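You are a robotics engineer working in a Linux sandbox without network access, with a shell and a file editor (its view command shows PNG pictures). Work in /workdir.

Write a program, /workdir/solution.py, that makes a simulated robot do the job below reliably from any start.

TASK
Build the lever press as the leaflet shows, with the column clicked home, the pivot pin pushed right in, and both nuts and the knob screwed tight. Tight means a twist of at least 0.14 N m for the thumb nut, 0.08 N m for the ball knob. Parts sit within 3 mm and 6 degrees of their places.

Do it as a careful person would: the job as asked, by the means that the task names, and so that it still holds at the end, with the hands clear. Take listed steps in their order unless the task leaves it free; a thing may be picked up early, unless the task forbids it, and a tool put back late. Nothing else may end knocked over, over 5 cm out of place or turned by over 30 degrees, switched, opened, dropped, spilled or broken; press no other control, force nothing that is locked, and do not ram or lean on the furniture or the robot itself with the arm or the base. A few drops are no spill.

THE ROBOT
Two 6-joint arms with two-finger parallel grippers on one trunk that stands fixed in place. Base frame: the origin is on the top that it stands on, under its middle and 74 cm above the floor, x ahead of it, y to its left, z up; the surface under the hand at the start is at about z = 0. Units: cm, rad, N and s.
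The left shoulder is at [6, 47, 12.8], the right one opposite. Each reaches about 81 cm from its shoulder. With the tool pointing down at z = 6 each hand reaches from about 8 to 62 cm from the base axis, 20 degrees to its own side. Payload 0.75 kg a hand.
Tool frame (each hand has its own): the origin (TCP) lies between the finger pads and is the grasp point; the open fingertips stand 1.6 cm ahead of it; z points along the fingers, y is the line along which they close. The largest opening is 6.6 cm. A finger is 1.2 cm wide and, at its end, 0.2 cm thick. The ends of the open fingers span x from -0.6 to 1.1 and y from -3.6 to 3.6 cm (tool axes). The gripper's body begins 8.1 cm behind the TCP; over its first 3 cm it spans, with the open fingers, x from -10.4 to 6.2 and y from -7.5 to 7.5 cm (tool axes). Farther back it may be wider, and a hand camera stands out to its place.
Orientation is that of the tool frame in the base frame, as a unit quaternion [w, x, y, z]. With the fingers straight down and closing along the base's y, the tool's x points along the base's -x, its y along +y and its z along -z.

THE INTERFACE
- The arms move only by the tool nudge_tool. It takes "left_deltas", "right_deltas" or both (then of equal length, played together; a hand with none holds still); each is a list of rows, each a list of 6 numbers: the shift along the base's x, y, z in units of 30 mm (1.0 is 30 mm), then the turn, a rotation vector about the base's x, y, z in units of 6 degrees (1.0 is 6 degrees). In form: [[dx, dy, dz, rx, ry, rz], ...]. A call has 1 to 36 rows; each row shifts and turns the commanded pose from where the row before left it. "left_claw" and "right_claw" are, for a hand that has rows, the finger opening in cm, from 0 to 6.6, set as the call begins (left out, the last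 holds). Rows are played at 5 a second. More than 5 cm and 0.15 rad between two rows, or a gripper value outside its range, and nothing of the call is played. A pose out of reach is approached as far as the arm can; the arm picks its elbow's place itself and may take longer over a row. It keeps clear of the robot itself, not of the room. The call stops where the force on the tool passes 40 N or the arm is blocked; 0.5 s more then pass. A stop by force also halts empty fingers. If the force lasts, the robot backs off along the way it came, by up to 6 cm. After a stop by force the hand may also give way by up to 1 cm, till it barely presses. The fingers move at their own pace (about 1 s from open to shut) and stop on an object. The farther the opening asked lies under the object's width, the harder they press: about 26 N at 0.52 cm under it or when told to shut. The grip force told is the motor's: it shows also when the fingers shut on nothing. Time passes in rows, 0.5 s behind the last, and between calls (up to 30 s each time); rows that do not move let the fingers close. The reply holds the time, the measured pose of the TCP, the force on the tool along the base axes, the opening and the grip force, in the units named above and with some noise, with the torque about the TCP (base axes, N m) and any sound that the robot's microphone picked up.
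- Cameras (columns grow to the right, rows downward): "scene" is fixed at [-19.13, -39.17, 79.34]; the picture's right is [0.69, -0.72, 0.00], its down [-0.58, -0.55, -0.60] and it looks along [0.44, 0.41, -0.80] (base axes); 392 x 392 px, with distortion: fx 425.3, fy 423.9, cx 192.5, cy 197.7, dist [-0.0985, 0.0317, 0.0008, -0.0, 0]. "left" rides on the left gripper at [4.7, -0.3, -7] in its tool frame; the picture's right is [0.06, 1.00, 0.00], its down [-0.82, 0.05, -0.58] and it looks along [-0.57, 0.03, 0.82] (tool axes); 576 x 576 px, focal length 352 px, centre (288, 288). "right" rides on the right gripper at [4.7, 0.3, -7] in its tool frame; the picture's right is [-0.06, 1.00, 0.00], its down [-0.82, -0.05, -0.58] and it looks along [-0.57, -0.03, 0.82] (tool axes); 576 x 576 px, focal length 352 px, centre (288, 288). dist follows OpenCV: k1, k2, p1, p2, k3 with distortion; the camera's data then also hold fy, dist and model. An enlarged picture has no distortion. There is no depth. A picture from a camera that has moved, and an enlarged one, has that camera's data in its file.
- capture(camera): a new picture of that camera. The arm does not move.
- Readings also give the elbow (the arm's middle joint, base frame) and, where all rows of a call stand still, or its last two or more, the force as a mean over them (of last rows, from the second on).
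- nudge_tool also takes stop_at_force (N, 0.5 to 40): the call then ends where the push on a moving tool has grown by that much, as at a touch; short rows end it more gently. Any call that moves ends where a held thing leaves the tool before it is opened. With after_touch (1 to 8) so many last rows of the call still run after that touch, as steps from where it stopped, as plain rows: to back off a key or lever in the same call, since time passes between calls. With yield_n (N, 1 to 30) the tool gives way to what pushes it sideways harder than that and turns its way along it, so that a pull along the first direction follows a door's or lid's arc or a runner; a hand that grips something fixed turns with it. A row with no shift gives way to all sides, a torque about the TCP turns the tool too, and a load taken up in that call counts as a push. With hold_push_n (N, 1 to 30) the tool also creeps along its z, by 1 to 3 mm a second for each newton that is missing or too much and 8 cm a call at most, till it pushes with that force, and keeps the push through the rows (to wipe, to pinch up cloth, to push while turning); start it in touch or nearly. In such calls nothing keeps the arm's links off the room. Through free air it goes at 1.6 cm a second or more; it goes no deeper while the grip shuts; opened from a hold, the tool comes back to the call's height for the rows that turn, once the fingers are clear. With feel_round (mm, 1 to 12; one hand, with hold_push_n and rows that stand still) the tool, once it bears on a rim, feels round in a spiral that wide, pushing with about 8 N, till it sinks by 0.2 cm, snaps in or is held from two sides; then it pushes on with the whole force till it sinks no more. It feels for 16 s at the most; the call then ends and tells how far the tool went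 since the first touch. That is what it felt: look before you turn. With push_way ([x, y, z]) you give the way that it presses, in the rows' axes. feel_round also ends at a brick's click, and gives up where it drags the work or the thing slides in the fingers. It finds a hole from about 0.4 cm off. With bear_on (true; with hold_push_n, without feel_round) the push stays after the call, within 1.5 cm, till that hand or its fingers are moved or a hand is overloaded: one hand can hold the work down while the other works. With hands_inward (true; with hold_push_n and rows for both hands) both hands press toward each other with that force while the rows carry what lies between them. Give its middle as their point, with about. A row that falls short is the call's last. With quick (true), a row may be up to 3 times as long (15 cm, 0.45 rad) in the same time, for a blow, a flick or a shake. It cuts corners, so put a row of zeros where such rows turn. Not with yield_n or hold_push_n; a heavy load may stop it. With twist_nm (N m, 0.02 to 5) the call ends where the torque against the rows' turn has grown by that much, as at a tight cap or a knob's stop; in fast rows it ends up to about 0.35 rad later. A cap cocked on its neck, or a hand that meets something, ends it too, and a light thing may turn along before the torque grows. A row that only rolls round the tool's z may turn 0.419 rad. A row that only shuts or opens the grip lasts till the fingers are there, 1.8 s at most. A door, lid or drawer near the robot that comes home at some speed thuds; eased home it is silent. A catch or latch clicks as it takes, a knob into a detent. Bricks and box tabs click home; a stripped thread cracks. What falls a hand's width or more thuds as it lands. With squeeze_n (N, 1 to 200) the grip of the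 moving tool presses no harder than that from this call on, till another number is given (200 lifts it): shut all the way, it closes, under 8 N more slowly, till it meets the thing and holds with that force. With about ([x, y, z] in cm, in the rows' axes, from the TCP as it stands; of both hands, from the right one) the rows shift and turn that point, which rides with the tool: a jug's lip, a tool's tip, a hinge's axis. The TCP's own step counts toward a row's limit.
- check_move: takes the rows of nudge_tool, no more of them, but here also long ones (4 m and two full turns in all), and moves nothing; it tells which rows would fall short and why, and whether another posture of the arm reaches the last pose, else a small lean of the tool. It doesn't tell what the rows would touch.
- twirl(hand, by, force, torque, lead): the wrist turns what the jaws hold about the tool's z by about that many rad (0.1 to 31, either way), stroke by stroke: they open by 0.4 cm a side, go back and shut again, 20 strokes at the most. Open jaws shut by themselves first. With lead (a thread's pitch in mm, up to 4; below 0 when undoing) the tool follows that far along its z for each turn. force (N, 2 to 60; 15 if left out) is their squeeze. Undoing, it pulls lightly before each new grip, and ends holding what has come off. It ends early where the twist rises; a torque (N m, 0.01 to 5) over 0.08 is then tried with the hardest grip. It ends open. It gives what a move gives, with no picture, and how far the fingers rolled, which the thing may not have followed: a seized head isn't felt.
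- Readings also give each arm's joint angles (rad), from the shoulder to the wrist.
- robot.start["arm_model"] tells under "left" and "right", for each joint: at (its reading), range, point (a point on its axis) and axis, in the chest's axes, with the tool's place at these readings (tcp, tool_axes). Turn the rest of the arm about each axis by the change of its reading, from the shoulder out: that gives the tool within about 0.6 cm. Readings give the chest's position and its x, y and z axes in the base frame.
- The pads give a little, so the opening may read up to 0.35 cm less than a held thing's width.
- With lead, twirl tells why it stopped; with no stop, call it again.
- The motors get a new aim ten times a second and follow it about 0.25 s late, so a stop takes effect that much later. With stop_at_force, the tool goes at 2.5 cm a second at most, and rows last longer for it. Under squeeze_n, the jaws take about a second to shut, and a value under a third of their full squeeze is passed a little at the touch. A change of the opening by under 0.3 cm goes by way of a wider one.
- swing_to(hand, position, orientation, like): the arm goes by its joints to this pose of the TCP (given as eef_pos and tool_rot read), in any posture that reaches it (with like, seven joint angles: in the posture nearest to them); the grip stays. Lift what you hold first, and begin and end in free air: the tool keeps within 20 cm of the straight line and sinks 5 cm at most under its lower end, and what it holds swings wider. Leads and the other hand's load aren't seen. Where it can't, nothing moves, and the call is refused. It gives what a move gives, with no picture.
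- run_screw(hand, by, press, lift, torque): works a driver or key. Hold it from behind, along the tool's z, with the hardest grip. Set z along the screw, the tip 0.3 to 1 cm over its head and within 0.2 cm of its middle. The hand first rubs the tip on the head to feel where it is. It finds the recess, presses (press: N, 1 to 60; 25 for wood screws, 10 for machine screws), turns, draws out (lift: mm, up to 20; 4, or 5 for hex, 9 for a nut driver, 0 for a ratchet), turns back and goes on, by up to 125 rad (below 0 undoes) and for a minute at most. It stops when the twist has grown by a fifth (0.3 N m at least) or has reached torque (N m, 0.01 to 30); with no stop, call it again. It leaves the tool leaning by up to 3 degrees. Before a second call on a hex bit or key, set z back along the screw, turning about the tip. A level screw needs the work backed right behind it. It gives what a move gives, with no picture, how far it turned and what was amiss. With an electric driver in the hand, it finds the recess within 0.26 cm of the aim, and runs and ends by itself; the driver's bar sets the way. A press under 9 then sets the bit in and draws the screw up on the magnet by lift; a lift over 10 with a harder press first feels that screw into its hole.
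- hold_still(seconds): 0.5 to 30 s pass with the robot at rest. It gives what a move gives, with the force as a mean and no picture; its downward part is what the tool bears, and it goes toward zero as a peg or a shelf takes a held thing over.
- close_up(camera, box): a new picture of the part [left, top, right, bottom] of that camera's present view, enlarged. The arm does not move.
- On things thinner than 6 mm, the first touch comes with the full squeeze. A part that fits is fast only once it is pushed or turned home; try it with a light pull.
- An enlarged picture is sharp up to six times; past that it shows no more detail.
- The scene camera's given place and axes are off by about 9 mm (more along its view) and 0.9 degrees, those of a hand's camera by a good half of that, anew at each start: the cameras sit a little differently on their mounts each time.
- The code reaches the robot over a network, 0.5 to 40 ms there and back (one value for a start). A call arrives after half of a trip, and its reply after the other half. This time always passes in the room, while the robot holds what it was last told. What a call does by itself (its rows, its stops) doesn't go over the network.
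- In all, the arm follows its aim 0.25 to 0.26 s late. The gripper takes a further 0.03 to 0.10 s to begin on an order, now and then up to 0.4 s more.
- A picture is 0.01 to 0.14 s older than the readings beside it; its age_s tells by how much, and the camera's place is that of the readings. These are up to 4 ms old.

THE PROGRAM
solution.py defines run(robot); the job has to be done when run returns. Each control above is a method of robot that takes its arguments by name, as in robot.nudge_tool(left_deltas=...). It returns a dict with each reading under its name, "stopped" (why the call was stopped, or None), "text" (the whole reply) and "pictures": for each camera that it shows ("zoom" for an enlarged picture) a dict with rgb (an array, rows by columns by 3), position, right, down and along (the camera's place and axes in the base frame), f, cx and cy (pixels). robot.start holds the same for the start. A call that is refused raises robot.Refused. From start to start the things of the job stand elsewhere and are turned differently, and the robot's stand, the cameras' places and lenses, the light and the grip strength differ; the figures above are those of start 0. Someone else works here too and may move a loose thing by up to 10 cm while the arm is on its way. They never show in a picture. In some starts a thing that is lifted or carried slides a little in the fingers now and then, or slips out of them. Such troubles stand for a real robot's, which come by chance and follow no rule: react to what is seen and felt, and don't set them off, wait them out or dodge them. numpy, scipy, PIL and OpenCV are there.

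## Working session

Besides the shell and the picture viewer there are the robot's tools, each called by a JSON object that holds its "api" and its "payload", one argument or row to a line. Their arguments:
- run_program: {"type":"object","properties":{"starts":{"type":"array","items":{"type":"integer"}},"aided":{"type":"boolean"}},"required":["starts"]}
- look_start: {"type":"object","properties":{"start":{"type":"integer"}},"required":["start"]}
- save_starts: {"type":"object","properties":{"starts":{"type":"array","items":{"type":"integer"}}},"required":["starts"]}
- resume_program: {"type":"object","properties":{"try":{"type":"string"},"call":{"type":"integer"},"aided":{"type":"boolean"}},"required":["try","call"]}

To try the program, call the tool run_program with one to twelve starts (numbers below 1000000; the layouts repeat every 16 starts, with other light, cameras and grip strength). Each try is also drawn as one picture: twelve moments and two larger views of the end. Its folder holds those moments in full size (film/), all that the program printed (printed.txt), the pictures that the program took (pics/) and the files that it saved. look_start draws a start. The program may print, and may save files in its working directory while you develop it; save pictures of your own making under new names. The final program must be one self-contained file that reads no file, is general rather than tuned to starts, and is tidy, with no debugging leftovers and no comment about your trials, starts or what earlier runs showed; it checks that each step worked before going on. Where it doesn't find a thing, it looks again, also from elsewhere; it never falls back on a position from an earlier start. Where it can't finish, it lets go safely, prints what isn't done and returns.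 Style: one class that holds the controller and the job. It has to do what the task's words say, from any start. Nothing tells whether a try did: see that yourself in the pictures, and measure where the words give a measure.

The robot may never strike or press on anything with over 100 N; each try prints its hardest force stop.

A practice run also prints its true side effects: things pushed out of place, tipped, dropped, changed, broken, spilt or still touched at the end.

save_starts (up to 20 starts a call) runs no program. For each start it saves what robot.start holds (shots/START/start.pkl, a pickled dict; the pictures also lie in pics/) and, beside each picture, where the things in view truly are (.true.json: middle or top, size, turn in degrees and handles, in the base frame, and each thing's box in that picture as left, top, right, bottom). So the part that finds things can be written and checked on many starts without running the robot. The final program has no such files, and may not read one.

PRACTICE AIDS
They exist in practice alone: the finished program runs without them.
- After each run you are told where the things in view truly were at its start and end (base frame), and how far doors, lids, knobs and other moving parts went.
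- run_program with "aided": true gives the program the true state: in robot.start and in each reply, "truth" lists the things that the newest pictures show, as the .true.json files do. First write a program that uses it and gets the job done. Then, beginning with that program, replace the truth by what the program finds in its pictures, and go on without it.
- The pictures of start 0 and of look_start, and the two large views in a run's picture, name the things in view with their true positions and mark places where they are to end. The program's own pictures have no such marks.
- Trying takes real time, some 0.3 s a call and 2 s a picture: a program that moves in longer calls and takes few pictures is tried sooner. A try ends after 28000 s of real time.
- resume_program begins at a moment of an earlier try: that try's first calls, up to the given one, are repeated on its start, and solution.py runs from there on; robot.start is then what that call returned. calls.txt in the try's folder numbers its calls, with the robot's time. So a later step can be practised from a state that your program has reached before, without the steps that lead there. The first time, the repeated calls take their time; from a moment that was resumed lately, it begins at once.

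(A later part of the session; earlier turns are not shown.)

```bash
cd /workdir && cat src/f_sight.py
```

```text
    # ------------------------------------------------------------ seeing

    def look(self, arm):
        view = prepare(self.ask("capture", camera=arm.name)["pictures"][arm.name])
        view.arm, view.joints, view.opening, view.eye = arm, arm.joints, arm.opening, arm.tool @ arm.mount
        view.doubt, view.slack, view.fits = np.diag((2.5 * SLACK) ** 2), np.zeros(6), []
        return view

    def scenery(self, *without):
        """Shapes and poses of all that stands on the table."""
        things = [(t.shape, t.pose) for t in self.things if t.pose is not None and t not in without]
        return things + self.body

    def screens(self, view, *without):
        """What may hide a thing, in the camera's frame."""
        back, arm = inv(view.eye), view.arm
        standing = self.scenery(*without, *(thing for thing in self.things if self.root(thing).lost))
        bodies = finger_bodies(inv(arm.mount), view.opening - 0.15) + [(shape, back @ pose) for shape, pose in standing]
        if arm.load and arm.load not in without:
            bodies.append((arm.load.shape, inv(arm.mount) @ arm.hold))
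        return bodies

    def find_mount(self, arm, views):
        """Places the camera on the hand by the outline of the open fingers, and takes the table's colour."""
        pair = make_shape([carry(pose, finger.solids[0]) for finger, pose in finger_bodies(frame(), 6.6)])
        pair.edges = pair.edges[pair.edges[:, 2] > -3.5] * (np.arange(18) != 15)
        given, lever = inv(arm.mount), adjoint(arm.mount)
        spread = lever * MOUNT_SPREAD ** 2 @ lever.T
        fit = max((snap(view, pair, start, spread, reach=0.4, anchor=given) for view in views[:4]
                   for start in slide(view, pair, [given], 1.0, count=2)), key=lambda f: f.score)
        arm.mount = arm.seen_mount = inv(fit.pose)
        arm.mount_weight = 0.3 * lever.T @ fit.information @ lever + np.diag(MOUNT_SPREAD ** -2)
        arm.table = np.median(np.vstack([view.channels[self.bare(view)][::50] for view in views]), 0)

    def bare(self, view, *without):
        """The pixels that look at the table and at nothing known on it."""
        back = inv(view.eye)
        known = cv2.dilate(silhouettes(view, self.screens(view, *without)), np.ones((11, 11)))
        return (silhouettes(view, [(WORKTOP, back)]) > 0) & (known == 0)

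    def calibrate(self, views):
        """Adjusts the arms' errors, the camera mounts and the places of the things to all that the views show."""
        marks = [t for t in self.things if t.pose is not None]
        first = 46 + 3 * len(marks)
        size = first + 6 * len(views)
        for last in (False, False, False, True):
            weight = np.diag(np.concatenate([*[ARM_SPREAD ** -2, np.zeros(6)] * 2, np.full(first - 46, 0.01),
                                             *[SLACK ** -2] * len(views)]))
            for k, arm in enumerate(self.arms):
                weight[23 * k + 17:23 * k + 23, 23 * k + 17:23 * k + 23] = arm.mount_weight
            pull = -weight @ np.concatenate([*(np.append(a.errors, twist_of(inv(a.seen_mount) @ a.mount)) for a in self.arms),
                                             np.zeros(first - 46), *(view.slack for view in views)])
            levers = np.zeros((len(views), 6, size))
            for k, view in enumerate(views):
                own = 23 * self.arms.index(view.arm)
                view.eye = tool_at(view.arm, view.joints) @ view.arm.mount @ step(view.slack)
                levers[k, :, own:own + 23] = eye_jacobian(view.arm, view.joints)
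                levers[k, :, first + 6 * k:first + 6 * k + 6] = np.eye(6)
                for thing, fit in view.fits:
                    expected, column = inv(view.eye) @ thing.pose, 46 + 3 * marks.index(thing)
                    miss = twist_of(inv(expected) @ fit.pose)
                    lever = -adjoint(inv(expected)) @ levers[k]
                    lever[:, column:column + 3] = np.eye(6)[:, [0, 1, 5]]
                    trust = tempered(fit)
                    trust = trust / (1 + (miss @ trust @ miss / 16) * fit.checked)
                    fit.checked = True
                    weight += lever.T @ trust @ lever
                    pull += lever.T @ trust @ miss
            if last:
                break
            change = np.linalg.solve(weight, pull)
            for arm, part in zip(self.arms, change[:46].reshape(2, 23)):
                arm.errors, arm.mount = arm.errors + part[:17], arm.mount @ step(part[17:])
                arm.tool = tool_at(arm, arm.joints)
            for thing, (x, y, yaw) in zip(marks, change[46:first].reshape(-1, 3)):
                thing.pose = thing.pose @ frame((x, y, 0), rot(Z * yaw))
            for view, part in zip(views, change[first:].reshape(-1, 6)):
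                view.slack = view.slack + part
        covariance = np.linalg.inv(weight)
        for view, lever in zip(views, levers):
            view.doubt = lever @ covariance @ lever.T

    def rate(self, view, thing, fit, screens):
        """Weighs a fit's score by how much of the thing has the right colour."""
        points = carry(fit.pose, thing.shape.core)
        pixels = project(view, points)
        shown = ((pixels > 0) & (pixels < view.size - 1)).all(1) & ~screened(points, screens)
        if shown.any():
            share = coloured(sample(blurred(view, 0.8), pixels[None, shown]) - view.arm.table, thing.kind.colour).mean()
            fit.score *= min(1.0, 0.3 + share)
        return fit

    def match(self, view, thing, pose, wander=0.1):
        """Fits a thing where it is expected to stand, give or take `wander` cm."""
        shape, seen, screens = thing.shape, inv(view.eye) @ pose, self.screens(view, thing)
        lever = adjoint(inv(seen))
        spread = lever @ view.doubt @ lever.T + level_spread(pose, wander, wander / shape.radius + 0.02)
        sigma = np.sqrt(np.linalg.eigvalsh(spread[:3, :3])[-1])
        starts = [seen] * int(sigma < 0.3) + slide(view, shape, [seen], 0.2 + 2.2 * sigma, screens, 1 + (sigma > 0.8))
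        fits = [self.rate(view, thing, snap(view, shape, start, spread, screens, anchor=seen), screens) for start in starts or [seen]]
        return max(fits, key=lambda fit: fit.score - 0.01 * (norm((fit.pose - seen)[:3, 3]) / sigma) ** 2)

    def showing(self, view, thing, pose):
        """How well a view shows a thing at that pose: the share of it that is seen, and more when it is near."""
        points = carry(inv(view.eye) @ pose, thing.shape.core)
        pixels = project(view, points)
        shown = (points[:, 2] > 5) & ((pixels > 5) & (pixels < view.size - 6)).all(1)
        if shown.any():
            shown &= ~screened(points, self.screens(view, thing))
        least = 0.6 if thing.shape.radius < 4 else 0.4 if thing.shape.radius < 10 else 0.2
        return (shown.mean() > least) * shown.mean() * view.f / max(points[:, 2].mean(), 5)

    def seeds(self, thing, views):
        """Places where a patch of the thing's colour and size shows, with their views, the likeliest first."""
        found, sides = [], thing.shape.high - thing.shape.low
        for view in views:
            for pixel, area in zip(*blobs(view, view.arm.table, thing.kind.colour, self.bare(view, thing))):
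                way = view.eye[:3, :3] @ rays(view, pixel)
                distance = (sides[2] / 2 - view.eye[2, 3]) / min(way[2], -0.01)
                size = np.log(area * (distance / view.f) ** 2 / (0.4 * sides @ np.roll(sides, 1)))
                if -1.8 < size < 1.4 and distance < 60:
                    found.append((abs(size) + distance / 30, view, view.eye[:3, 3] + way * distance))
        return [entry[1:] for entry in sorted(found, key=lambda entry: entry[0])]

    def guess(self, view, thing, place, downs):
        """The best fit of a thing that lies near that place, turned any way."""
        shape, back, screens = thing.shape, inv(view.eye), self.screens(view, thing)
        fits = []
        for down in downs:
            turns = thing.kind.turns if abs(down[2]) > 0.99 else 1
            yaws = np.arange(0, 2 * PI / turns, min(0.3, 0.9 / shape.radius)) if turns else [0]
            poses = [back @ resting(shape, down, yaw, place) for yaw in yaws]
            height = carry(view.eye @ poses[0], shape.middle)[2]
            for start in slide(view, shape, poses, 0.6 + 0.4 * shape.radius, screens):
                start = along_ray(view.eye @ start, shape.middle, view.eye[:3, 3], height)
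                lever = adjoint(inv(back @ start))
                spread = lever @ view.doubt @ lever.T + level_spread(start, 1.0, 0.15)
                fit = self.rate(view, thing, snap(view, shape, back @ start, spread, screens, 0.4), screens)
                fit.down = down
                fits.append(fit)
        return max(fits, key=lambda f: f.score, default=None)

    def discover(self, thing, views, downs=(-Z,), least=0.42):
        """Seeks a thing in the views; a find must hold up in all those that should show it."""
        best, tried = Bag(score=least, pose=None), []
        for view, place in self.seeds(thing, views)[:40]:
            if sum(norm(place - other) < 1.5 for other in tried) > 1:
                continue
            tried.append(place)
            fit = self.guess(view, thing, place, downs)
            if not fit or fit.score < best.score - 0.08:
                continue
            found = grounded(thing.shape, view.eye @ fit.pose, fit.down, view.eye[:3, 3])
            wander = 0.15 + 40 * np.sqrt(view.doubt[3, 3] + view.doubt[4, 4])
            for pose in (found, half_turned(thing.shape, found))[:1 + (thing.kind.turns == 1 or abs(fit.down[2]) < 0.99)]:
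                shares = [(self.showing(other, thing, pose), other) for other in views]
                fits = [(share, other, self.match(other, thing, pose, wander)) for share, other in shares if share > 0]
                score = (sum(share * f.score for share, _, f in fits) + 0.6) / (sum(share for share, _, _ in fits) + 2)
                if score > best.score:
                    best = Bag(score=score, pose=pose, down=fit.down, fits=fits)
            if best.score > 0.62:
                break
        if best.pose is not None:
            self.move_to(thing, best.pose)
            thing.down, thing.lost = best.down, False
            self.note("found", thing.name, round(best.score, 2), best.down, best.pose[:3, 3])
            for _, view, fit in best.fits:
                view.fits += [(thing, fit)] * int(fit.score > 0.45)
        return best.pose is not None

    def find_leaflet(self, views):
        """The leaflet faces the robot; it stands where its rim lies on edges and its print inside the rim."""
        leaflet = self.named["leaflet"]
        places = np.stack(np.meshgrid(np.arange(36, 72, 0.8), np.arange(-26, 26, 0.8), 0), -1).reshape(-1, 1, 3)
        edges = leaflet.shape.edges[::9]
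        outward = unit(np.cross(edges[:, 3:6], [-0.88, 0, 0.47]))
        outward *= np.sign(((edges[:, :3] - leaflet.shape.middle) * outward).sum(1))[:, None]
        yaws = np.arange(-6, 7, 3) * DEG
        scores = np.zeros((len(yaws), len(places)))
        for view in views:
            hidden = cv2.dilate(silhouettes(view, self.screens(view, leaflet)), np.ones((15, 15)))[::4, ::4]
            strength = np.pad((edge_maps(view, (0, 0), view.size // 4, 4).max(0) * (hidden == 0))[1:-1, 1:-1], 1)
            for score, yaw in zip(scores, yaws):
                for offset, weight in ((0, 1), (-2, 0.3), (1.6, -0.7), (3, -0.6)):
                    points = carry(inv(view.eye), places + (edges[:, :3] + offset * outward) @ rot(Z * yaw).T)
                    score += weight * sample(strength, project(view, points) / 4).sum(1)
        yaw, place = np.unravel_index(scores.argmax(), scores.shape)
        leaflet.pose = frame(places[place, 0], rot(Z * yaws[yaw]))

    def survey(self):
        """Looks over the whole table with both hands, finds the kit and learns the arms' errors from it."""
        views = []
        for arm in self.arms:
            self.drive(arm, joint_line(arm.goal, backward(arm, polar_pose(arm, *PARK))), free=False)
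            self.aim_at(arm, arm.goal)
        for arm in self.arms:
            for entry in SURVEY:
                self.drive(arm, joint_line(arm.goal, backward(arm, polar_pose(arm, *entry))))
                views.append(self.look(arm))
            self.find_mount(arm, views[-len(SURVEY):])
        self.calibrate(views)
        for thing in sorted(self.things, key=lambda t: PLAINEST_FIRST.index(t.name)):
            if thing.name == "leaflet":
                self.find_leaflet(views)
            elif thing.name in IN_HOLDER and self.named["holder"].pose is not None:
                self.attach(thing, self.named["holder"], IN_HOLDER[thing.name])
            elif self.discover(thing, views):
                self.calibrate(views)

    def seek(self, thing):
        """Looks for a thing again, first near where it last was and then all over the table."""
        near = np.array([25, 0, 0]) if thing.pose is None else thing.pose[:3, 3] * [1, 1, 0]
        outlooks = [(arm, frame(3 * Z) @ polar_pose(arm, *entry)) for arm in self.arms for entry in SURVEY]
        views = []
        for arm, tool in sorted(outlooks, key=lambda outlook: norm(carry(outlook[1], (-10, 0, 27)) - near)):
            try:
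                self.park(self.arms[arm is self.arms[0]])
                self.set_claw(arm, 6.6, 1)
                self.travel(arm, tool)
            except Setback:
                continue
            views.append(self.look(arm))
            if len(views) > 1 and self.discover(thing, views[-3:], thing.kind.rests, 0.5):
                return
        raise Setback(f"the {thing.name} is nowhere to be seen")

    def lose(self, thing):
        self.root(thing).lost = True
        return Setback(f"the {thing.name} is not where it was")

    def move_to(self, thing, pose):
        """Notes a new pose for a thing and for all that is joined to it."""
        for member in self.family(thing):
            if member is not thing:
                member.pose = pose @ inv(thing.pose) @ member.pose
        thing.pose = pose

    def attach(self, thing, host, seat):
        thing.host, thing.pose, thing.down = host, host.pose @ seat, -Z

    def root(self, thing):
        return self.root(thing.host) if thing.host else thing

    def family(self, thing):
        return [t for t in self.things if t.pose is not None and self.root(t) is self.root(thing)]

    def vantage(self, arm, thing, tool):
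        """That tool pose, or one a little aside from which more of the thing shows."""
        best, obstacles, room = Bag(length=-1, tool=tool), self.scenery(), None
        across = unit(tool[:3, 1] * [1, 1, 0])
        for x, y in ((0, 0), (3, 0), (-3, 0), (0, 3), (0, -3), (2, 3), (2, -3), (-2, 3), (-2, -3)):
            moved = frame(x * np.cross(Z, across) + y * across) @ tool
            joints = joints_for(arm, moved)
            gap = gaps(arm_bodies(arm, joints), obstacles, 1.5).min()
            room = gap if room is None else room
            if in_range(joints) and gap >= room:
                view = Bag(**vars(arm.lens), arm=arm, eye=moved @ arm.mount, opening=arm.opening)
                length = outline(view, thing.shape, inv(view.eye) @ thing.pose, self.screens(view, thing)).weight.sum()
                if length / (1 + 0.05 * np.hypot(x, y)) > best.length:
                    best = Bag(length=length / (1 + 0.05 * np.hypot(x, y)), tool=moved)
        return best.tool

    def viewpoints(self, arm, thing, way):
        """Tool poses from which a shift of the thing along that way (in its own axes) shows, the best first."""
        found, obstacles = [], self.scenery() + [(TABLE, frame())]
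        middle, distance = carry(thing.pose, thing.shape.middle), 14 + 0.7 * thing.shape.radius
        for yaw, tilt, farther in [(y, t, f) for y in np.arange(12) * PI / 6 for t in (-0.3, 0, 0.3) for f in (0, 7)]:
            tool = frame(middle, rot(Z * yaw) @ rot(Y * (PI - tilt))) @ frame(-carry(arm.mount, Z * (distance + farther)))
            joints = joints_for(arm, tool)
            if in_range(joints) and gaps(arm_bodies(arm, joints), obstacles, 2.0).min() > 1.8:
                view = Bag(**vars(arm.lens), arm=arm, eye=tool @ arm.mount, opening=arm.opening)
                seen = inv(view.eye) @ thing.pose
                line = outline(view, thing.shape, seen, self.screens(view, thing), 100)
                found.append((line.weight @ abs(trace(view, line, seen)[2][:, :3] @ way) / (1 + strain(joints)), tool))
        return [tool for _, tool in sorted(found, key=lambda entry: -entry[0])]

    def shortfall(self, view, thing):
        """How far a part lies from its place on its host; endless if it doesn't show there."""
        seen, entry = self.spot(view, self.named[thing.kind.host]), thing.kind
        if seen is None:
            return np.inf
        home, screens = inv(view.eye) @ seen @ thing.seat, self.screens(view, thing)
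        loose, starts = abs(entry.way), [frame(-entry.way * gap) for gap in np.arange(0, entry.depth + 0.5, 0.4)]
        if thing.name == "lever":
            loose, starts = X + 0.5 * Z, starts + [frame((x, 0, 0.1)) @ AHEAD for x in (-1, -0.5, 0, 0.5)]
        spread = np.append(0.05 + 0.3 * loose ** 3, [0.02, 0.02, 0.02])
        fits = [self.rate(view, thing, snap(view, thing.shape, home @ start, spread, screens, 0.25), screens) for start in starts]
        fit = max(fits, key=lambda f: f.score + 0.02 * (f is fits[0]))
        self.note(view, thing, fit, seen @ thing.seat)
        return norm((inv(home) @ fit.pose)[:3, 3] * loose) if fit.score > 0.4 else np.inf

    def inspect(self, arm, thing, glance=True):
        """Measures how far a part is from home: at a glance or, where that leaves doubt, from where it shows best."""
        self.attach(thing, self.named[thing.kind.host], thing.seat)
        found = [self.shortfall(self.look(arm), thing)] if glance else []
        if not glance or found[0] > 0.1:
            self.glide(arm, frame(2 * Z) @ arm.tool)
            self.set_claw(arm, 6.6, 1)
            for tool in self.viewpoints(arm, thing, X if thing.name == "lever" else thing.kind.way)[:9:4]:
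                self.travel(arm, tool)
                found.append(self.shortfall(self.look(arm), thing))
                if found[-1] < SEATED or np.isfinite(found).sum() > 1:
                    break
        thing.gap = min(found, default=np.inf)
        self.note("gap", np.array(found), self.true(thing))
        if thing.gap == np.inf:
            thing.host, thing.lost = None, True
        else:
            thing.pose = thing.pose @ frame(-thing.gap * thing.kind.way * (thing.gap > SEATED))

    def follow(self, view, thing, seen):
        """Refines where this arm saw a thing a moment ago; None if it is no longer there."""
        fit = snap(view, thing.shape, inv(view.eye) @ seen, FOLLOW_SPREAD, self.screens(view, thing), 0.2)
        self.note(view, thing, fit, seen)
        return view.eye @ fit.pose if fit.score > 0.4 or fit.length < 5 else None

    def spot(self, view, thing):
        """Where a standing thing shows, as this arm reckons, or None. All that is joined to it is moved along."""
        fit = self.match(view, thing, thing.pose, 0.15)
        if fit.score < 0.6:
            wide = self.match(view, thing, thing.pose, 0.8)
            fit = wide if wide.score > fit.score + 0.08 else fit
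        self.note(view, thing, fit)
        if fit.score < 0.38:
            return None
        seen, middle = view.eye @ fit.pose, thing.shape.middle
        axes = rot(Z * heading(seen @ inv(thing.pose)) * (thing.kind.turns > 0 or thing.host is None))
        self.move_to(thing, frame((carry(seen, middle) - axes @ carry(thing.pose, middle)) * [1, 1, 0], axes) @ thing.pose)
        return seen

    def check_hold(self, view):
        """Measures how the load lies between the fingers: as it was grasped, unless it has plainly slid."""
        arm, thing = view.arm, view.arm.load
        back, screens = inv(arm.mount), self.screens(view, thing)
        lever = adjoint(inv(arm.hold) @ frame(PAD))
        fit = snap(view, thing.shape, back @ arm.hold, lever * HOLD_SPREAD ** 2 @ lever.T, screens, 0.2, back @ arm.grasp)
        if fit.score < 0.68:
            loose = lever * (HOLD_SPREAD * [5, 1, 5, 2, 3, 2]) ** 2 @ lever.T
            pivoted = [back @ frame(PAD, rot(Y * angle)) @ frame(-PAD) @ arm.grasp for angle in np.arange(-9, 10) / 10]
            starts = slide(view, thing.shape, pivoted, 1.2, screens) + slide(view, thing.shape, pivoted[9:10], 1.2, screens, 2)
            other = max((snap(view, thing.shape, start, loose, screens, 0.3, min(pivoted, key=lambda p: norm((p - start)[:3, :3])))
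                         for start in starts), key=lambda f: f.score, default=fit)
            if other.score > fit.score + 0.07:
                fit, arm.grasp = other, arm.mount @ other.pose
                self.note("SLID", self.true(thing))
        self.note(view, thing, fit)
        arm.hold = arm.mount @ fit.pose

    def note(self, *what):
        pass
```

```bash
cd /workdir && cat src/g_plan.py src/h_steps.py
```

```text
    # ------------------------------------------------------------ choosing grips

    def holds(self, thing, lifting=True):
        """Ways to hold a thing, the best first; each has the thing's pose in the tool's frame."""
        found = []
        for rank, grip in enumerate(grip for grip in thing.kind.grips if grip.lifts or not lifting):
            for side in (1, -1) if thing.kind.turns == 1 else (1,):
                across = side * (X if grip.across is None else grip.across)
                for tilt in np.radians([0, 8, -8, 16, -16, 30, -30, 45, -45]):
                    forward = rot(across * tilt) @ -Z
                    tool = frame(grip.point, np.column_stack([np.cross(across, forward), across, forward]))
                    pad = PAD * [thing.name not in TWISTS, 1, 1]
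                    found.append(Bag(pose=frame(pad) @ inv(tool), width=grip.width, tilt=tilt, key=(rank, side, tilt),
                                     cost=rank + 6 * abs(tilt - grip.tilt) + 0.7 * thing.tried.count((rank, side, tilt))))
        return sorted(found, key=lambda hold: hold.cost)

    def stance(self, arm, thing, hold, pose, retreat, camera=None):
        """The best of the like turns in which a thing at that pose can be held, with room to come and go."""
        options, count = [], thing.kind.turns or 24
        for k in range(count):
            turned = pose @ turn(Z * 2 * PI * k / count)
            tools = [frame(shift) @ turned @ inv(hold.pose) for shift in (0 * Z, retreat, retreat + 2 * Z)]
            joints = np.array([joints_for(arm, tool) for tool in tools])
            if in_range(joints):
                aside = 0 if camera is None else 2 * (1 - tools[0][:3, 0] @ camera)
                options.append(Bag(cost=strain(joints) + 0.03 * joints[0, 5] ** 2 + aside, pose=turned, tools=tools))
        best, obstacles = Bag(cost=np.inf), self.scenery(thing)
        for option in sorted(options, key=lambda o: o.cost):
            if option.cost >= best.cost:
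                break
            bodies = [hand_bodies(tool, min(hold.width + 1.4, 6.6)) for tool in option.tools]
            fingers = gaps([body for hand in bodies for body in hand[:2]], obstacles).min()
            palm = gaps([body for hand in bodies for body in hand[2:]], obstacles + [(TABLE, frame())]).min()
            option.cost += max(1.2 - fingers, 0) * 2 + max(2 - palm, 0) * 2
            if fingers > 0.15 and palm > 0.5 and option.cost < best.cost:
                over = drawn_in(arm, option.tools[0], 24, 70)
                way = joint_line(arm.goal, over, 5) + [joints_for(arm, frame(-0.5 * Z) @ tool) for tool in option.tools[::-1]]
                if gaps(bodies[0], self.body[1:], 10.0).min() > 9 or self.allowed(arm, way, alone=True):
                    best = option
        return best

    def grips_at(self, thing, pose, among, retreat=3 * Z, camera=None, bound=np.inf):
        """Those of the grips that also serve at this pose, each with the turn that it needs there; the best first."""
        found = []
        for grip in among:
            if grip.cost < bound:
                stance = self.stance(grip.arm, thing, grip.hold, pose, retreat, camera)
                if grip.cost + stance.cost < bound:
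                    found.append(Bag(arm=grip.arm, hold=grip.hold, cost=grip.cost + stance.cost,
                                     turns=[*grip.turns, inv(pose) @ stance.pose]))
        return sorted(found, key=lambda grip: grip.cost)

    def grips(self, thing, lifting=True):
        return [Bag(arm=arm, hold=hold, cost=hold.cost, turns=[]) for hold in self.holds(thing, lifting) for arm in self.arms]

    def fitting(self, thing, among, bound=np.inf):
        """Those of the grips with which a part can be put in its place."""
        host, entry = self.named[thing.kind.host], thing.kind
        axes = host.pose[:3, :3]
        among = [grip for grip in among if thing.name not in TWISTS or grip.hold.tilt == 0]
        return self.grips_at(thing, host.pose @ thing.seat, among, -axes @ entry.way * (entry.depth + 0.3),
                             None if entry.camera is None else axes @ entry.camera, bound)

    def awkwardness(self, pose):
        """How hard the press would be to build with its base at that pose."""
        base, before, total = self.named["base"], [thing.pose for thing in self.things], 0.0
        base.pose = pose
        for thing in self.things:
            if thing.kind.host:
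                place, start = self.named[thing.kind.host].pose @ thing.seat, pose if thing.pose is None else thing.pose
                own = min(self.arms, key=lambda arm: norm(start[:3, 3] - arm.shoulder))
                cost = 0.3 * norm(place[:3, 3] - own.shoulder)
                for grip in self.grips(thing):
                    if grip.arm is not own:
                        grip.cost += 9 if thing.name in IN_HOLDER else 2
                    cost = min([cost] + [found.cost for found in self.fitting(thing, [grip], cost)])
                thing.pose, total = place, total + cost ** 2 / 8
        for thing, old in zip(self.things, before):
            thing.pose = old
        return total

    def base_route(self):
        """Free steps that slide the base to where the press is easier to build; none if it stands well enough."""
        base = self.named["base"]
        obstacles = self.scenery(base)
        need = np.minimum(gaps([(base.shape, base.pose)], obstacles), 1.8) - 0.1
        best = Bag(cost=self.awkwardness(base.pose) - 3, cell=(0, 0, 0), route=[])
        border, met = [best], {best.cell}
        for _ in range(6):
            here = min(border, key=lambda node: node.cost, default=best)
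            border = [node for node in border if node is not here]
            for move in np.vstack([np.eye(3), -np.eye(3)]):
                x, y, yaw = cell = tuple(here.cell + move)
                pose = frame((3 * x, 3 * y, 0)) @ base.pose @ turn(Z * 0.3 * yaw)
                if cell not in met and (gaps([(base.shape, pose)], obstacles) > need).all():
                    border.append(Bag(cost=self.awkwardness(pose) + 0.7 * len(here.route), cell=cell, route=[*here.route, pose]))
                met.add(cell)
            best = min([best, *border], key=lambda node: node.cost)
            if all(node.cost > best.cost + 2 for node in border):
                break
        return best.route

    def clearings(self, thing):
        """Free places on the table, well apart; those with room and between the arms come first."""
        obstacles, found = self.scenery(thing), []
        disc = make_shape([lathe(0, 0, *((z, norm((thing.shape.high - thing.shape.middle)[:2])) for z in (0.5, 8)), sides=12)], spacing=0.6)
        places = [np.array([x, y, 0.0]) for x in range(8, 42, 3) for y in range(-30, 31, 3)]
        rooms = [gaps([(disc, frame(place))], obstacles).min() for place in places]
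        costs = [max(norm(place - arm.shoulder) for arm in self.arms) - 3 * room for place, room in zip(places, rooms)]
        for k in np.argsort(costs):
            if rooms[k] > 0.8 and all(norm(places[k] - other) > 5 for other in found):
                found.append(places[k])
        return found

    def plan(self, thing):
        """The best grip for taking a thing to its place or, where that serves better, first to a free spot."""
        entry, grips = thing.kind, self.grips(thing)
        takes, gives = self.grips_at(thing, thing.pose, grips), self.fitting(thing, grips)
        best = (self.fitting(thing, takes) or [Bag(cost=np.inf)])[0]
        best.stop = None
        for count, spot in enumerate(self.clearings(thing)[:14] if takes and gives and thing.name not in IN_HOLDER else []):
            extra = 2 + 0.5 * count
            for yaw in np.arange(0, 2 * PI / entry.turns, PI / 6) if entry.turns else [0]:
                stop = resting(thing.shape, -Z, yaw, spot)
                for second in self.grips_at(thing, stop, gives[:5], bound=best.cost - extra - takes[0].cost)[:1]:
                    for first in self.grips_at(thing, stop, takes[:5], bound=best.cost - extra - second.cost)[:1]:
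                        best = first
                        best.cost, best.stop = first.cost + second.cost + extra, stop
        if best.cost == np.inf:
            raise Setback(f"there is no grip that takes the {thing.name} to its place")
        best.take, best.give = best.turns
        return best

    # ------------------------------------------------------------ taking and giving

    def grasp(self, thing, plan):
        arm, hold = plan.arm, plan.hold
        reach = plan.take @ inv(hold.pose)
        self.park(self.arms[arm is self.arms[0]])
        self.set_claw(arm, hold.width + 1.6, 2)
        self.travel(arm, self.vantage(arm, thing, frame(5 * Z) @ thing.pose @ reach))
        seen = self.spot(self.look(arm), thing)
        if seen is not None:
            self.glide(arm, frame(4 * Z) @ seen @ reach)
            self.glide(arm, frame(2 * Z) @ seen @ reach, 0.5)
            seen = self.follow(self.look(arm), thing, seen)
        if seen is not None:
            self.settle(arm, frame(2 * Z) @ seen @ reach, within=(0.1, 0.15))
            self.glide(arm, seen @ reach, 0.4, free=False)
            seen = self.follow(self.look(arm), thing, seen)
        if seen is None:
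            raise self.lose(thing)
        if norm((arm.tool - seen @ reach)[:3, 3]) > 0.7:
            raise Setback(f"the fingers did not get round the {thing.name}")
        self.set_claw(arm, 0)
        self.note("took", (arm.tool - seen @ reach)[:3, 3], arm.opening)
        if abs(arm.opening - hold.width + 0.1) > 0.35:
            raise Setback(f"the fingers missed the {thing.name}")
        miss = twist_of(frame(-PAD) @ inv(arm.tool) @ seen @ reach @ frame(PAD))
        arm.hold = arm.grasp = frame(PAD) @ step(miss * [1, 0, 1, 0, 1, 0]) @ frame(-PAD) @ hold.pose
        arm.load, thing.pose, thing.host = thing, None, None

    def enter(self, thing, plan):
        """Lines the load up with its place and starts it in. Gives the load's pose once it is home."""
        arm, host, depth = plan.arm, self.named[thing.kind.host], thing.kind.depth
        out, tip = -host.pose[:3, :3] @ thing.kind.way, np.maximum(thing.kind.way, 0) * depth

        def over(seen, gap):
            return frame(out * (depth + gap)) @ seen @ thing.seat @ plan.give @ inv(arm.hold)

        for _ in range(5):
            self.travel(arm, self.vantage(arm, host, over(host.pose, 2)))
            view = self.look(arm)
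            self.check_hold(view)
            seen = self.spot(view, host)
            if seen is None:
                raise self.lose(host)
            self.glide(arm, over(seen, 1.8))
            self.glide(arm, over(seen, 0.5), 0.4)
            view = self.look(arm)
            self.check_hold(view)
            seen = self.follow(view, host, seen)
            if seen is None:
                continue
            home = seen @ thing.seat @ plan.give
            self.settle(arm, over(seen, 0.35), carry(arm.hold, tip), (0.045, 0.15), out)
            self.note("settled", carry(arm.tool @ arm.hold, tip) - carry(home, tip), self.true(thing))
            started, arm.exit = over(seen, -0.7), out * (depth + 0.5)
            self.glide(arm, started, 0.25, free=False)
            for sway in (2.5, 4):
                self.note("entered", carry(arm.tool @ arm.hold, tip) - carry(home, tip), self.true(thing))
                if (arm.tool - started)[:3, 3] @ out > 0.4:
                    self.wiggle(arm, started, -out, 4, sway)
            self.check_hold(self.look(arm))
            self.note("entered", carry(arm.tool @ arm.hold, tip) - carry(home, tip), self.true(thing))
            if (carry(arm.tool @ arm.hold, tip) - carry(home, tip)) @ out < depth - 0.27:
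                return home
            arm.goal, arm.exit = arm.joints, 0 * Z
            self.glide(arm, frame(1.5 * out) @ arm.tool, 0.4, free=False)
        raise Setback(f"the {thing.name} would not go in")

    def let_go(self, arm):
        thing, arm.load, arm.exit = arm.load, None, 0 * Z
        thing.pose, thing.down = arm.tool @ arm.hold, -Z
        arm.goal, arm.sense = arm.joints, np.zeros(6)
        self.drive(arm, [arm.joints], free=False)
        self.set_claw(arm, arm.opening + 1.4)
        self.glide(arm, frame(4.5 * Z) @ arm.tool, 0.6)

    def put_down(self, arm, pose):
        thing = arm.load
        self.travel(arm, frame(3 * Z) @ pose @ inv(arm.hold))
        self.check_hold(self.look(arm))
        self.glide(arm, frame(1.2 * Z) @ pose @ inv(arm.hold), 0.5)
        self.glide(arm, frame(-0.3 * Z) @ pose @ inv(arm.hold), 0.3, free=False)
        self.let_go(arm)
        thing.pose = pose
        if self.spot(self.look(arm), thing) is None:
            raise self.lose(thing)

    # ------------------------------------------------------------ the steps of the job

    def screw(self, arm, thing, home):
        """Runs the load down its thread in long strokes, then feels its way on until it is well tight."""
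        width, tight, tool = arm.opening, TWISTS[thing.name] + 0.105, frame(0.3 * Z * (thing.turned == 0)) @ home
        limit, twist, firm = thing.turned + 60, 0.0, 0
        while firm < 2:
            if thing.turned > limit:
                raise Setback(f"the {thing.name} does not take on its thread")
            if arm.side * arm.goal[5] > 2.79:
                tool = home
                self.set_claw(arm, width + 1.0, 2)
                self.spin(arm, tool, -2.8)
                arm.bias[:5] += 0.4 * np.clip(arm.goal - arm.joints, -0.01, 0.01)[:5]
                self.set_claw(arm, 0, 2)
                if abs(arm.opening - width) > 0.5:
                    raise Setback(f"the {thing.name} has left its stud")
            roll = arm.side * arm.goal[5]
            stride = min(max(33 - thing.turned, 0.06 if twist > 0.6 * tight else 0.2), 2.8 - roll)
            twist, thing.turned = self.spin(arm, tool, roll + stride), thing.turned + stride
            firm = (firm + 1) * (twist > tight)
            if twist > 0.1:
                self.note("@", round(thing.turned, 2), round(twist, 2), (arm.tool - home)[:3, 3], arm.opening, self.true(thing))

    def seat(self, arm, thing, home):
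        """Lets the load go home a stretch at a time, wiggling it on where it sticks. Gives how far it stays out."""
        way, pushes = self.named[thing.kind.host].pose[:3, :3] @ thing.kind.way, [5, 8, 11]
        left = (home - arm.tool)[:3, 3] @ way
        while left > 0.12 and pushes:
            aim = left - 1.7 if left > 1.8 else -0.3
            self.glide(arm, frame(-aim * way) @ home, 0.4, free=False)
            left = (home - arm.tool)[:3, 3] @ way
            self.note("left", (arm.tool - home)[:3, 3], self.true(thing))
            if left > max(aim + 0.45, 0.12):
                self.wiggle(arm, frame(-max(left - 0.4, 0) * way) @ home, way, pushes.pop(0))
                left = (home - arm.tool)[:3, 3] @ way
                self.note("wiggled", (arm.tool - home)[:3, 3], self.true(thing))
            elif aim < 0:
                break
        return left

    def click(self, arm, home):
        """Presses the column down, harder each time, until its catch is heard."""
        for push in (6, 10, 15, 20):
            if not self.clicked:
                self.wiggle(arm, frame(-0.2 * Z) @ home, -Z, push)

    def hook(self, arm, thing, ahead):
        """Sets the lever down ahead of its place, nose first, and draws it back until its notch catches on the fork."""
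        if self.seat(arm, thing, frame(0.15 * Z) @ ahead @ inv(arm.hold)) > 0.3:
            raise Setback("the lever sticks in the fork")
        for shift in (0.5, 0.9, 1.3):
            self.glide(arm, ahead @ frame((-shift, 0, -0.3)) @ inv(arm.hold), 0.15, free=False)
            self.note("hook", twist_of(AHEAD @ inv(ahead) @ arm.tool @ arm.hold), self.true(thing))
            if (inv(ahead) @ arm.tool @ arm.hold)[0, 3] > 0.55 - shift:
                break

    def push(self, arm, thing, home):
        """Pushes the pin on by stages, watching how far it has truly gone in, since the press leans when it sticks."""
        head = self.named[thing.kind.host]
        way, snags = head.pose[:3, :3] @ thing.kind.way, 0
        aim = gap = (home - arm.tool)[:3, 3] @ way
        while gap > SEATED or gap - aim < 0.75:
            if gap - aim > 0.9:
                snags, aim = snags + 1, gap - 0.4
                if snags > 4:
                    self.named["lever"].done = False
                    raise Setback("the pin sticks")
                self.wiggle(arm, frame(-aim * way) @ home, way, 2 + snags, 2 + 0.5 * snags)
            else:
                aim = max(aim - 1.0, min(aim - 0.25, -0.5))
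                self.glide(arm, frame(-aim * way) @ home, 0.25, free=False)
            felt = (home - arm.tool)[:3, 3] @ way
            gap = min(self.shortfall(self.look(arm), thing), felt + 0.6)
            self.note("push", np.array([aim, felt, gap]), self.true(thing))

    def slide_base(self):
        """Slides the base, which is too heavy to lift, to where the arms can best work on it."""
        base, route = self.named["base"], self.base_route()
        grips = self.grips_at(base, base.pose, self.grips(base, False)) if route else []
        for plan in grips:
            tools = [pose @ plan.turns[0] @ inv(plan.hold.pose) for pose in route]
            if all(in_range(joints_for(plan.arm, tool)) and gaps(hand_bodies(tool, 6), self.scenery(base)).min() > 0.5 for tool in tools):
                arm, plan.take = plan.arm, plan.turns[0]
                self.grasp(base, plan)
                level = frame(0.2 * Z)
                for tool in tools:
                    self.glide(arm, level @ tool, 0.4, free=False)
                lag = np.clip(twist_of(inv(arm.tool) @ tools[-1]), -2, 2) * [1, 1, 0, 0, 0, 1]
                self.glide(arm, level @ tools[-1] @ step(0.8 * lag), 0.4, free=False)
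                self.let_go(arm)
                self.note("slid", len(route), (base.pose - route[-1])[:3, 3], heading(base.pose @ inv(route[-1])) / DEG)
                base.pose = resting(base.shape, -Z, heading(base.pose), carry(base.pose, base.shape.middle))
                if self.spot(self.look(arm), base) is None:
                    raise self.lose(base)
                return

    def advance(self, thing):
        """Takes a part one move nearer to being fitted: to a handier spot, or into its place."""
        started = thing.host is self.named[thing.kind.host] and thing.gap < thing.kind.depth - 0.3 and thing.name != "lever"
        plan = self.plan(thing)
        arm, way = plan.arm, self.named[thing.kind.host].pose[:3, :3] @ thing.kind.way
        self.note("=====", thing.name, arm.name, round(plan.cost, 1), round(plan.hold.tilt / DEG), plan.stop is not None and plan.stop[:2, 3], started)
        thing.tried.append(plan.hold.key)
        self.grasp(thing, plan)
        if started:
            home, arm.exit = frame(thing.gap * way) @ arm.tool @ arm.hold, -way * (thing.kind.depth + 0.5)
        else:
            self.glide(arm, frame(4.5 * Z) @ arm.tool)
            self.check_hold(self.look(arm))
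            if plan.stop is not None:
                self.put_down(arm, plan.stop @ plan.give)
                thing.tried.pop()
                return
            plan.give = AHEAD if thing.name == "lever" else plan.give
            home, thing.turned = self.enter(thing, plan), 0.0
        tool = home @ inv(arm.hold)
        if thing.name in TWISTS:
            self.screw(arm, thing, tool)
        elif thing.name == "lever":
            self.hook(arm, thing, home)
        elif thing.name == "pin":
            self.push(arm, thing, tool)
        elif self.seat(arm, thing, tool) > max(thing.kind.depth - 1.0, 0.35):
            raise Setback(f"the {thing.name} sticks on its way in")
        elif thing.name == "column":
            self.click(arm, tool)
        self.let_go(arm)
        self.inspect(arm, thing, thing.name != "lever")
        thing.done = thing.gap < SEATED and (self.clicked or thing.name != "column")
        if not thing.done:
            raise Setback(f"the {thing.name} is not home")
        self.save(thing.name)

    def free_hand(self, arm):
        """After a setback: leaves a screwed part on its stud, puts any other load down, and rises clear."""
        thing, arm.goal = arm.load, arm.joints
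        if thing:
            self.set_claw(arm, 0)
            if arm.opening < 0.15:
                thing.lost = True
                self.let_go(arm)
            elif thing.name in TWISTS and arm.exit.any():
                self.let_go(arm)
                self.inspect(arm, thing)
            else:
                self.glide(arm, frame(arm.exit) @ arm.tool, 0.4, free=False)
                arm.exit = 0 * Z
                self.put_down(arm, self.refuge(arm))
        elif arm.tool[2, 3] < 22:
            self.set_claw(arm, arm.opening + 1.0 * (arm.claw == 0), 2)
            self.drive(arm, joint_line(arm.goal, drawn_in(arm, arm.tool, arm.tool[2, 3] + 4, 70), 0.5), free=False)

    def refuge(self, arm):
        """A free spot on which the load can be stood as it is held."""
        thing, hold = arm.load, Bag(pose=arm.hold, width=arm.opening)
        for spot in self.clearings(thing):
            stances = [self.stance(arm, thing, hold, resting(thing.shape, -Z, yaw, spot), 3 * Z) for yaw in np.arange(6) * PI / 3]
            best = min(stances, key=lambda stance: stance.cost)
            if best.cost < 6:
                return best.pose
        raise Setback(f"there is nowhere to put the {thing.name} down")

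    def build(self):
        parts = [thing for thing in self.things if thing.kind.host]
        setbacks, troubled = [], False
        while (thing := next((part for part in parts if not part.done), None)) and setbacks.count(thing) < 6:
            try:
                for arm in self.arms * troubled:
                    self.free_hand(arm)
                troubled = False
                for needed in (self.named["base"], self.root(thing)):
                    if needed.lost or needed.pose is None:
                        self.seek(needed)
                if not self.named["base"].done:
                    self.named["base"].done = True
                    self.slide_base()
                self.advance(thing)
            except (Setback, self.robot.Refused) as why:
                print(f"Setback: {why}.")
                self.note("SETBACK", why)
                setbacks.append(thing)
                troubled = True
        print("Not done:", ", ".join(part.name for part in parts if not part.done))


def run(robot):
    builder = PressBuilder(robot)
    builder.survey()
    builder.build()
```

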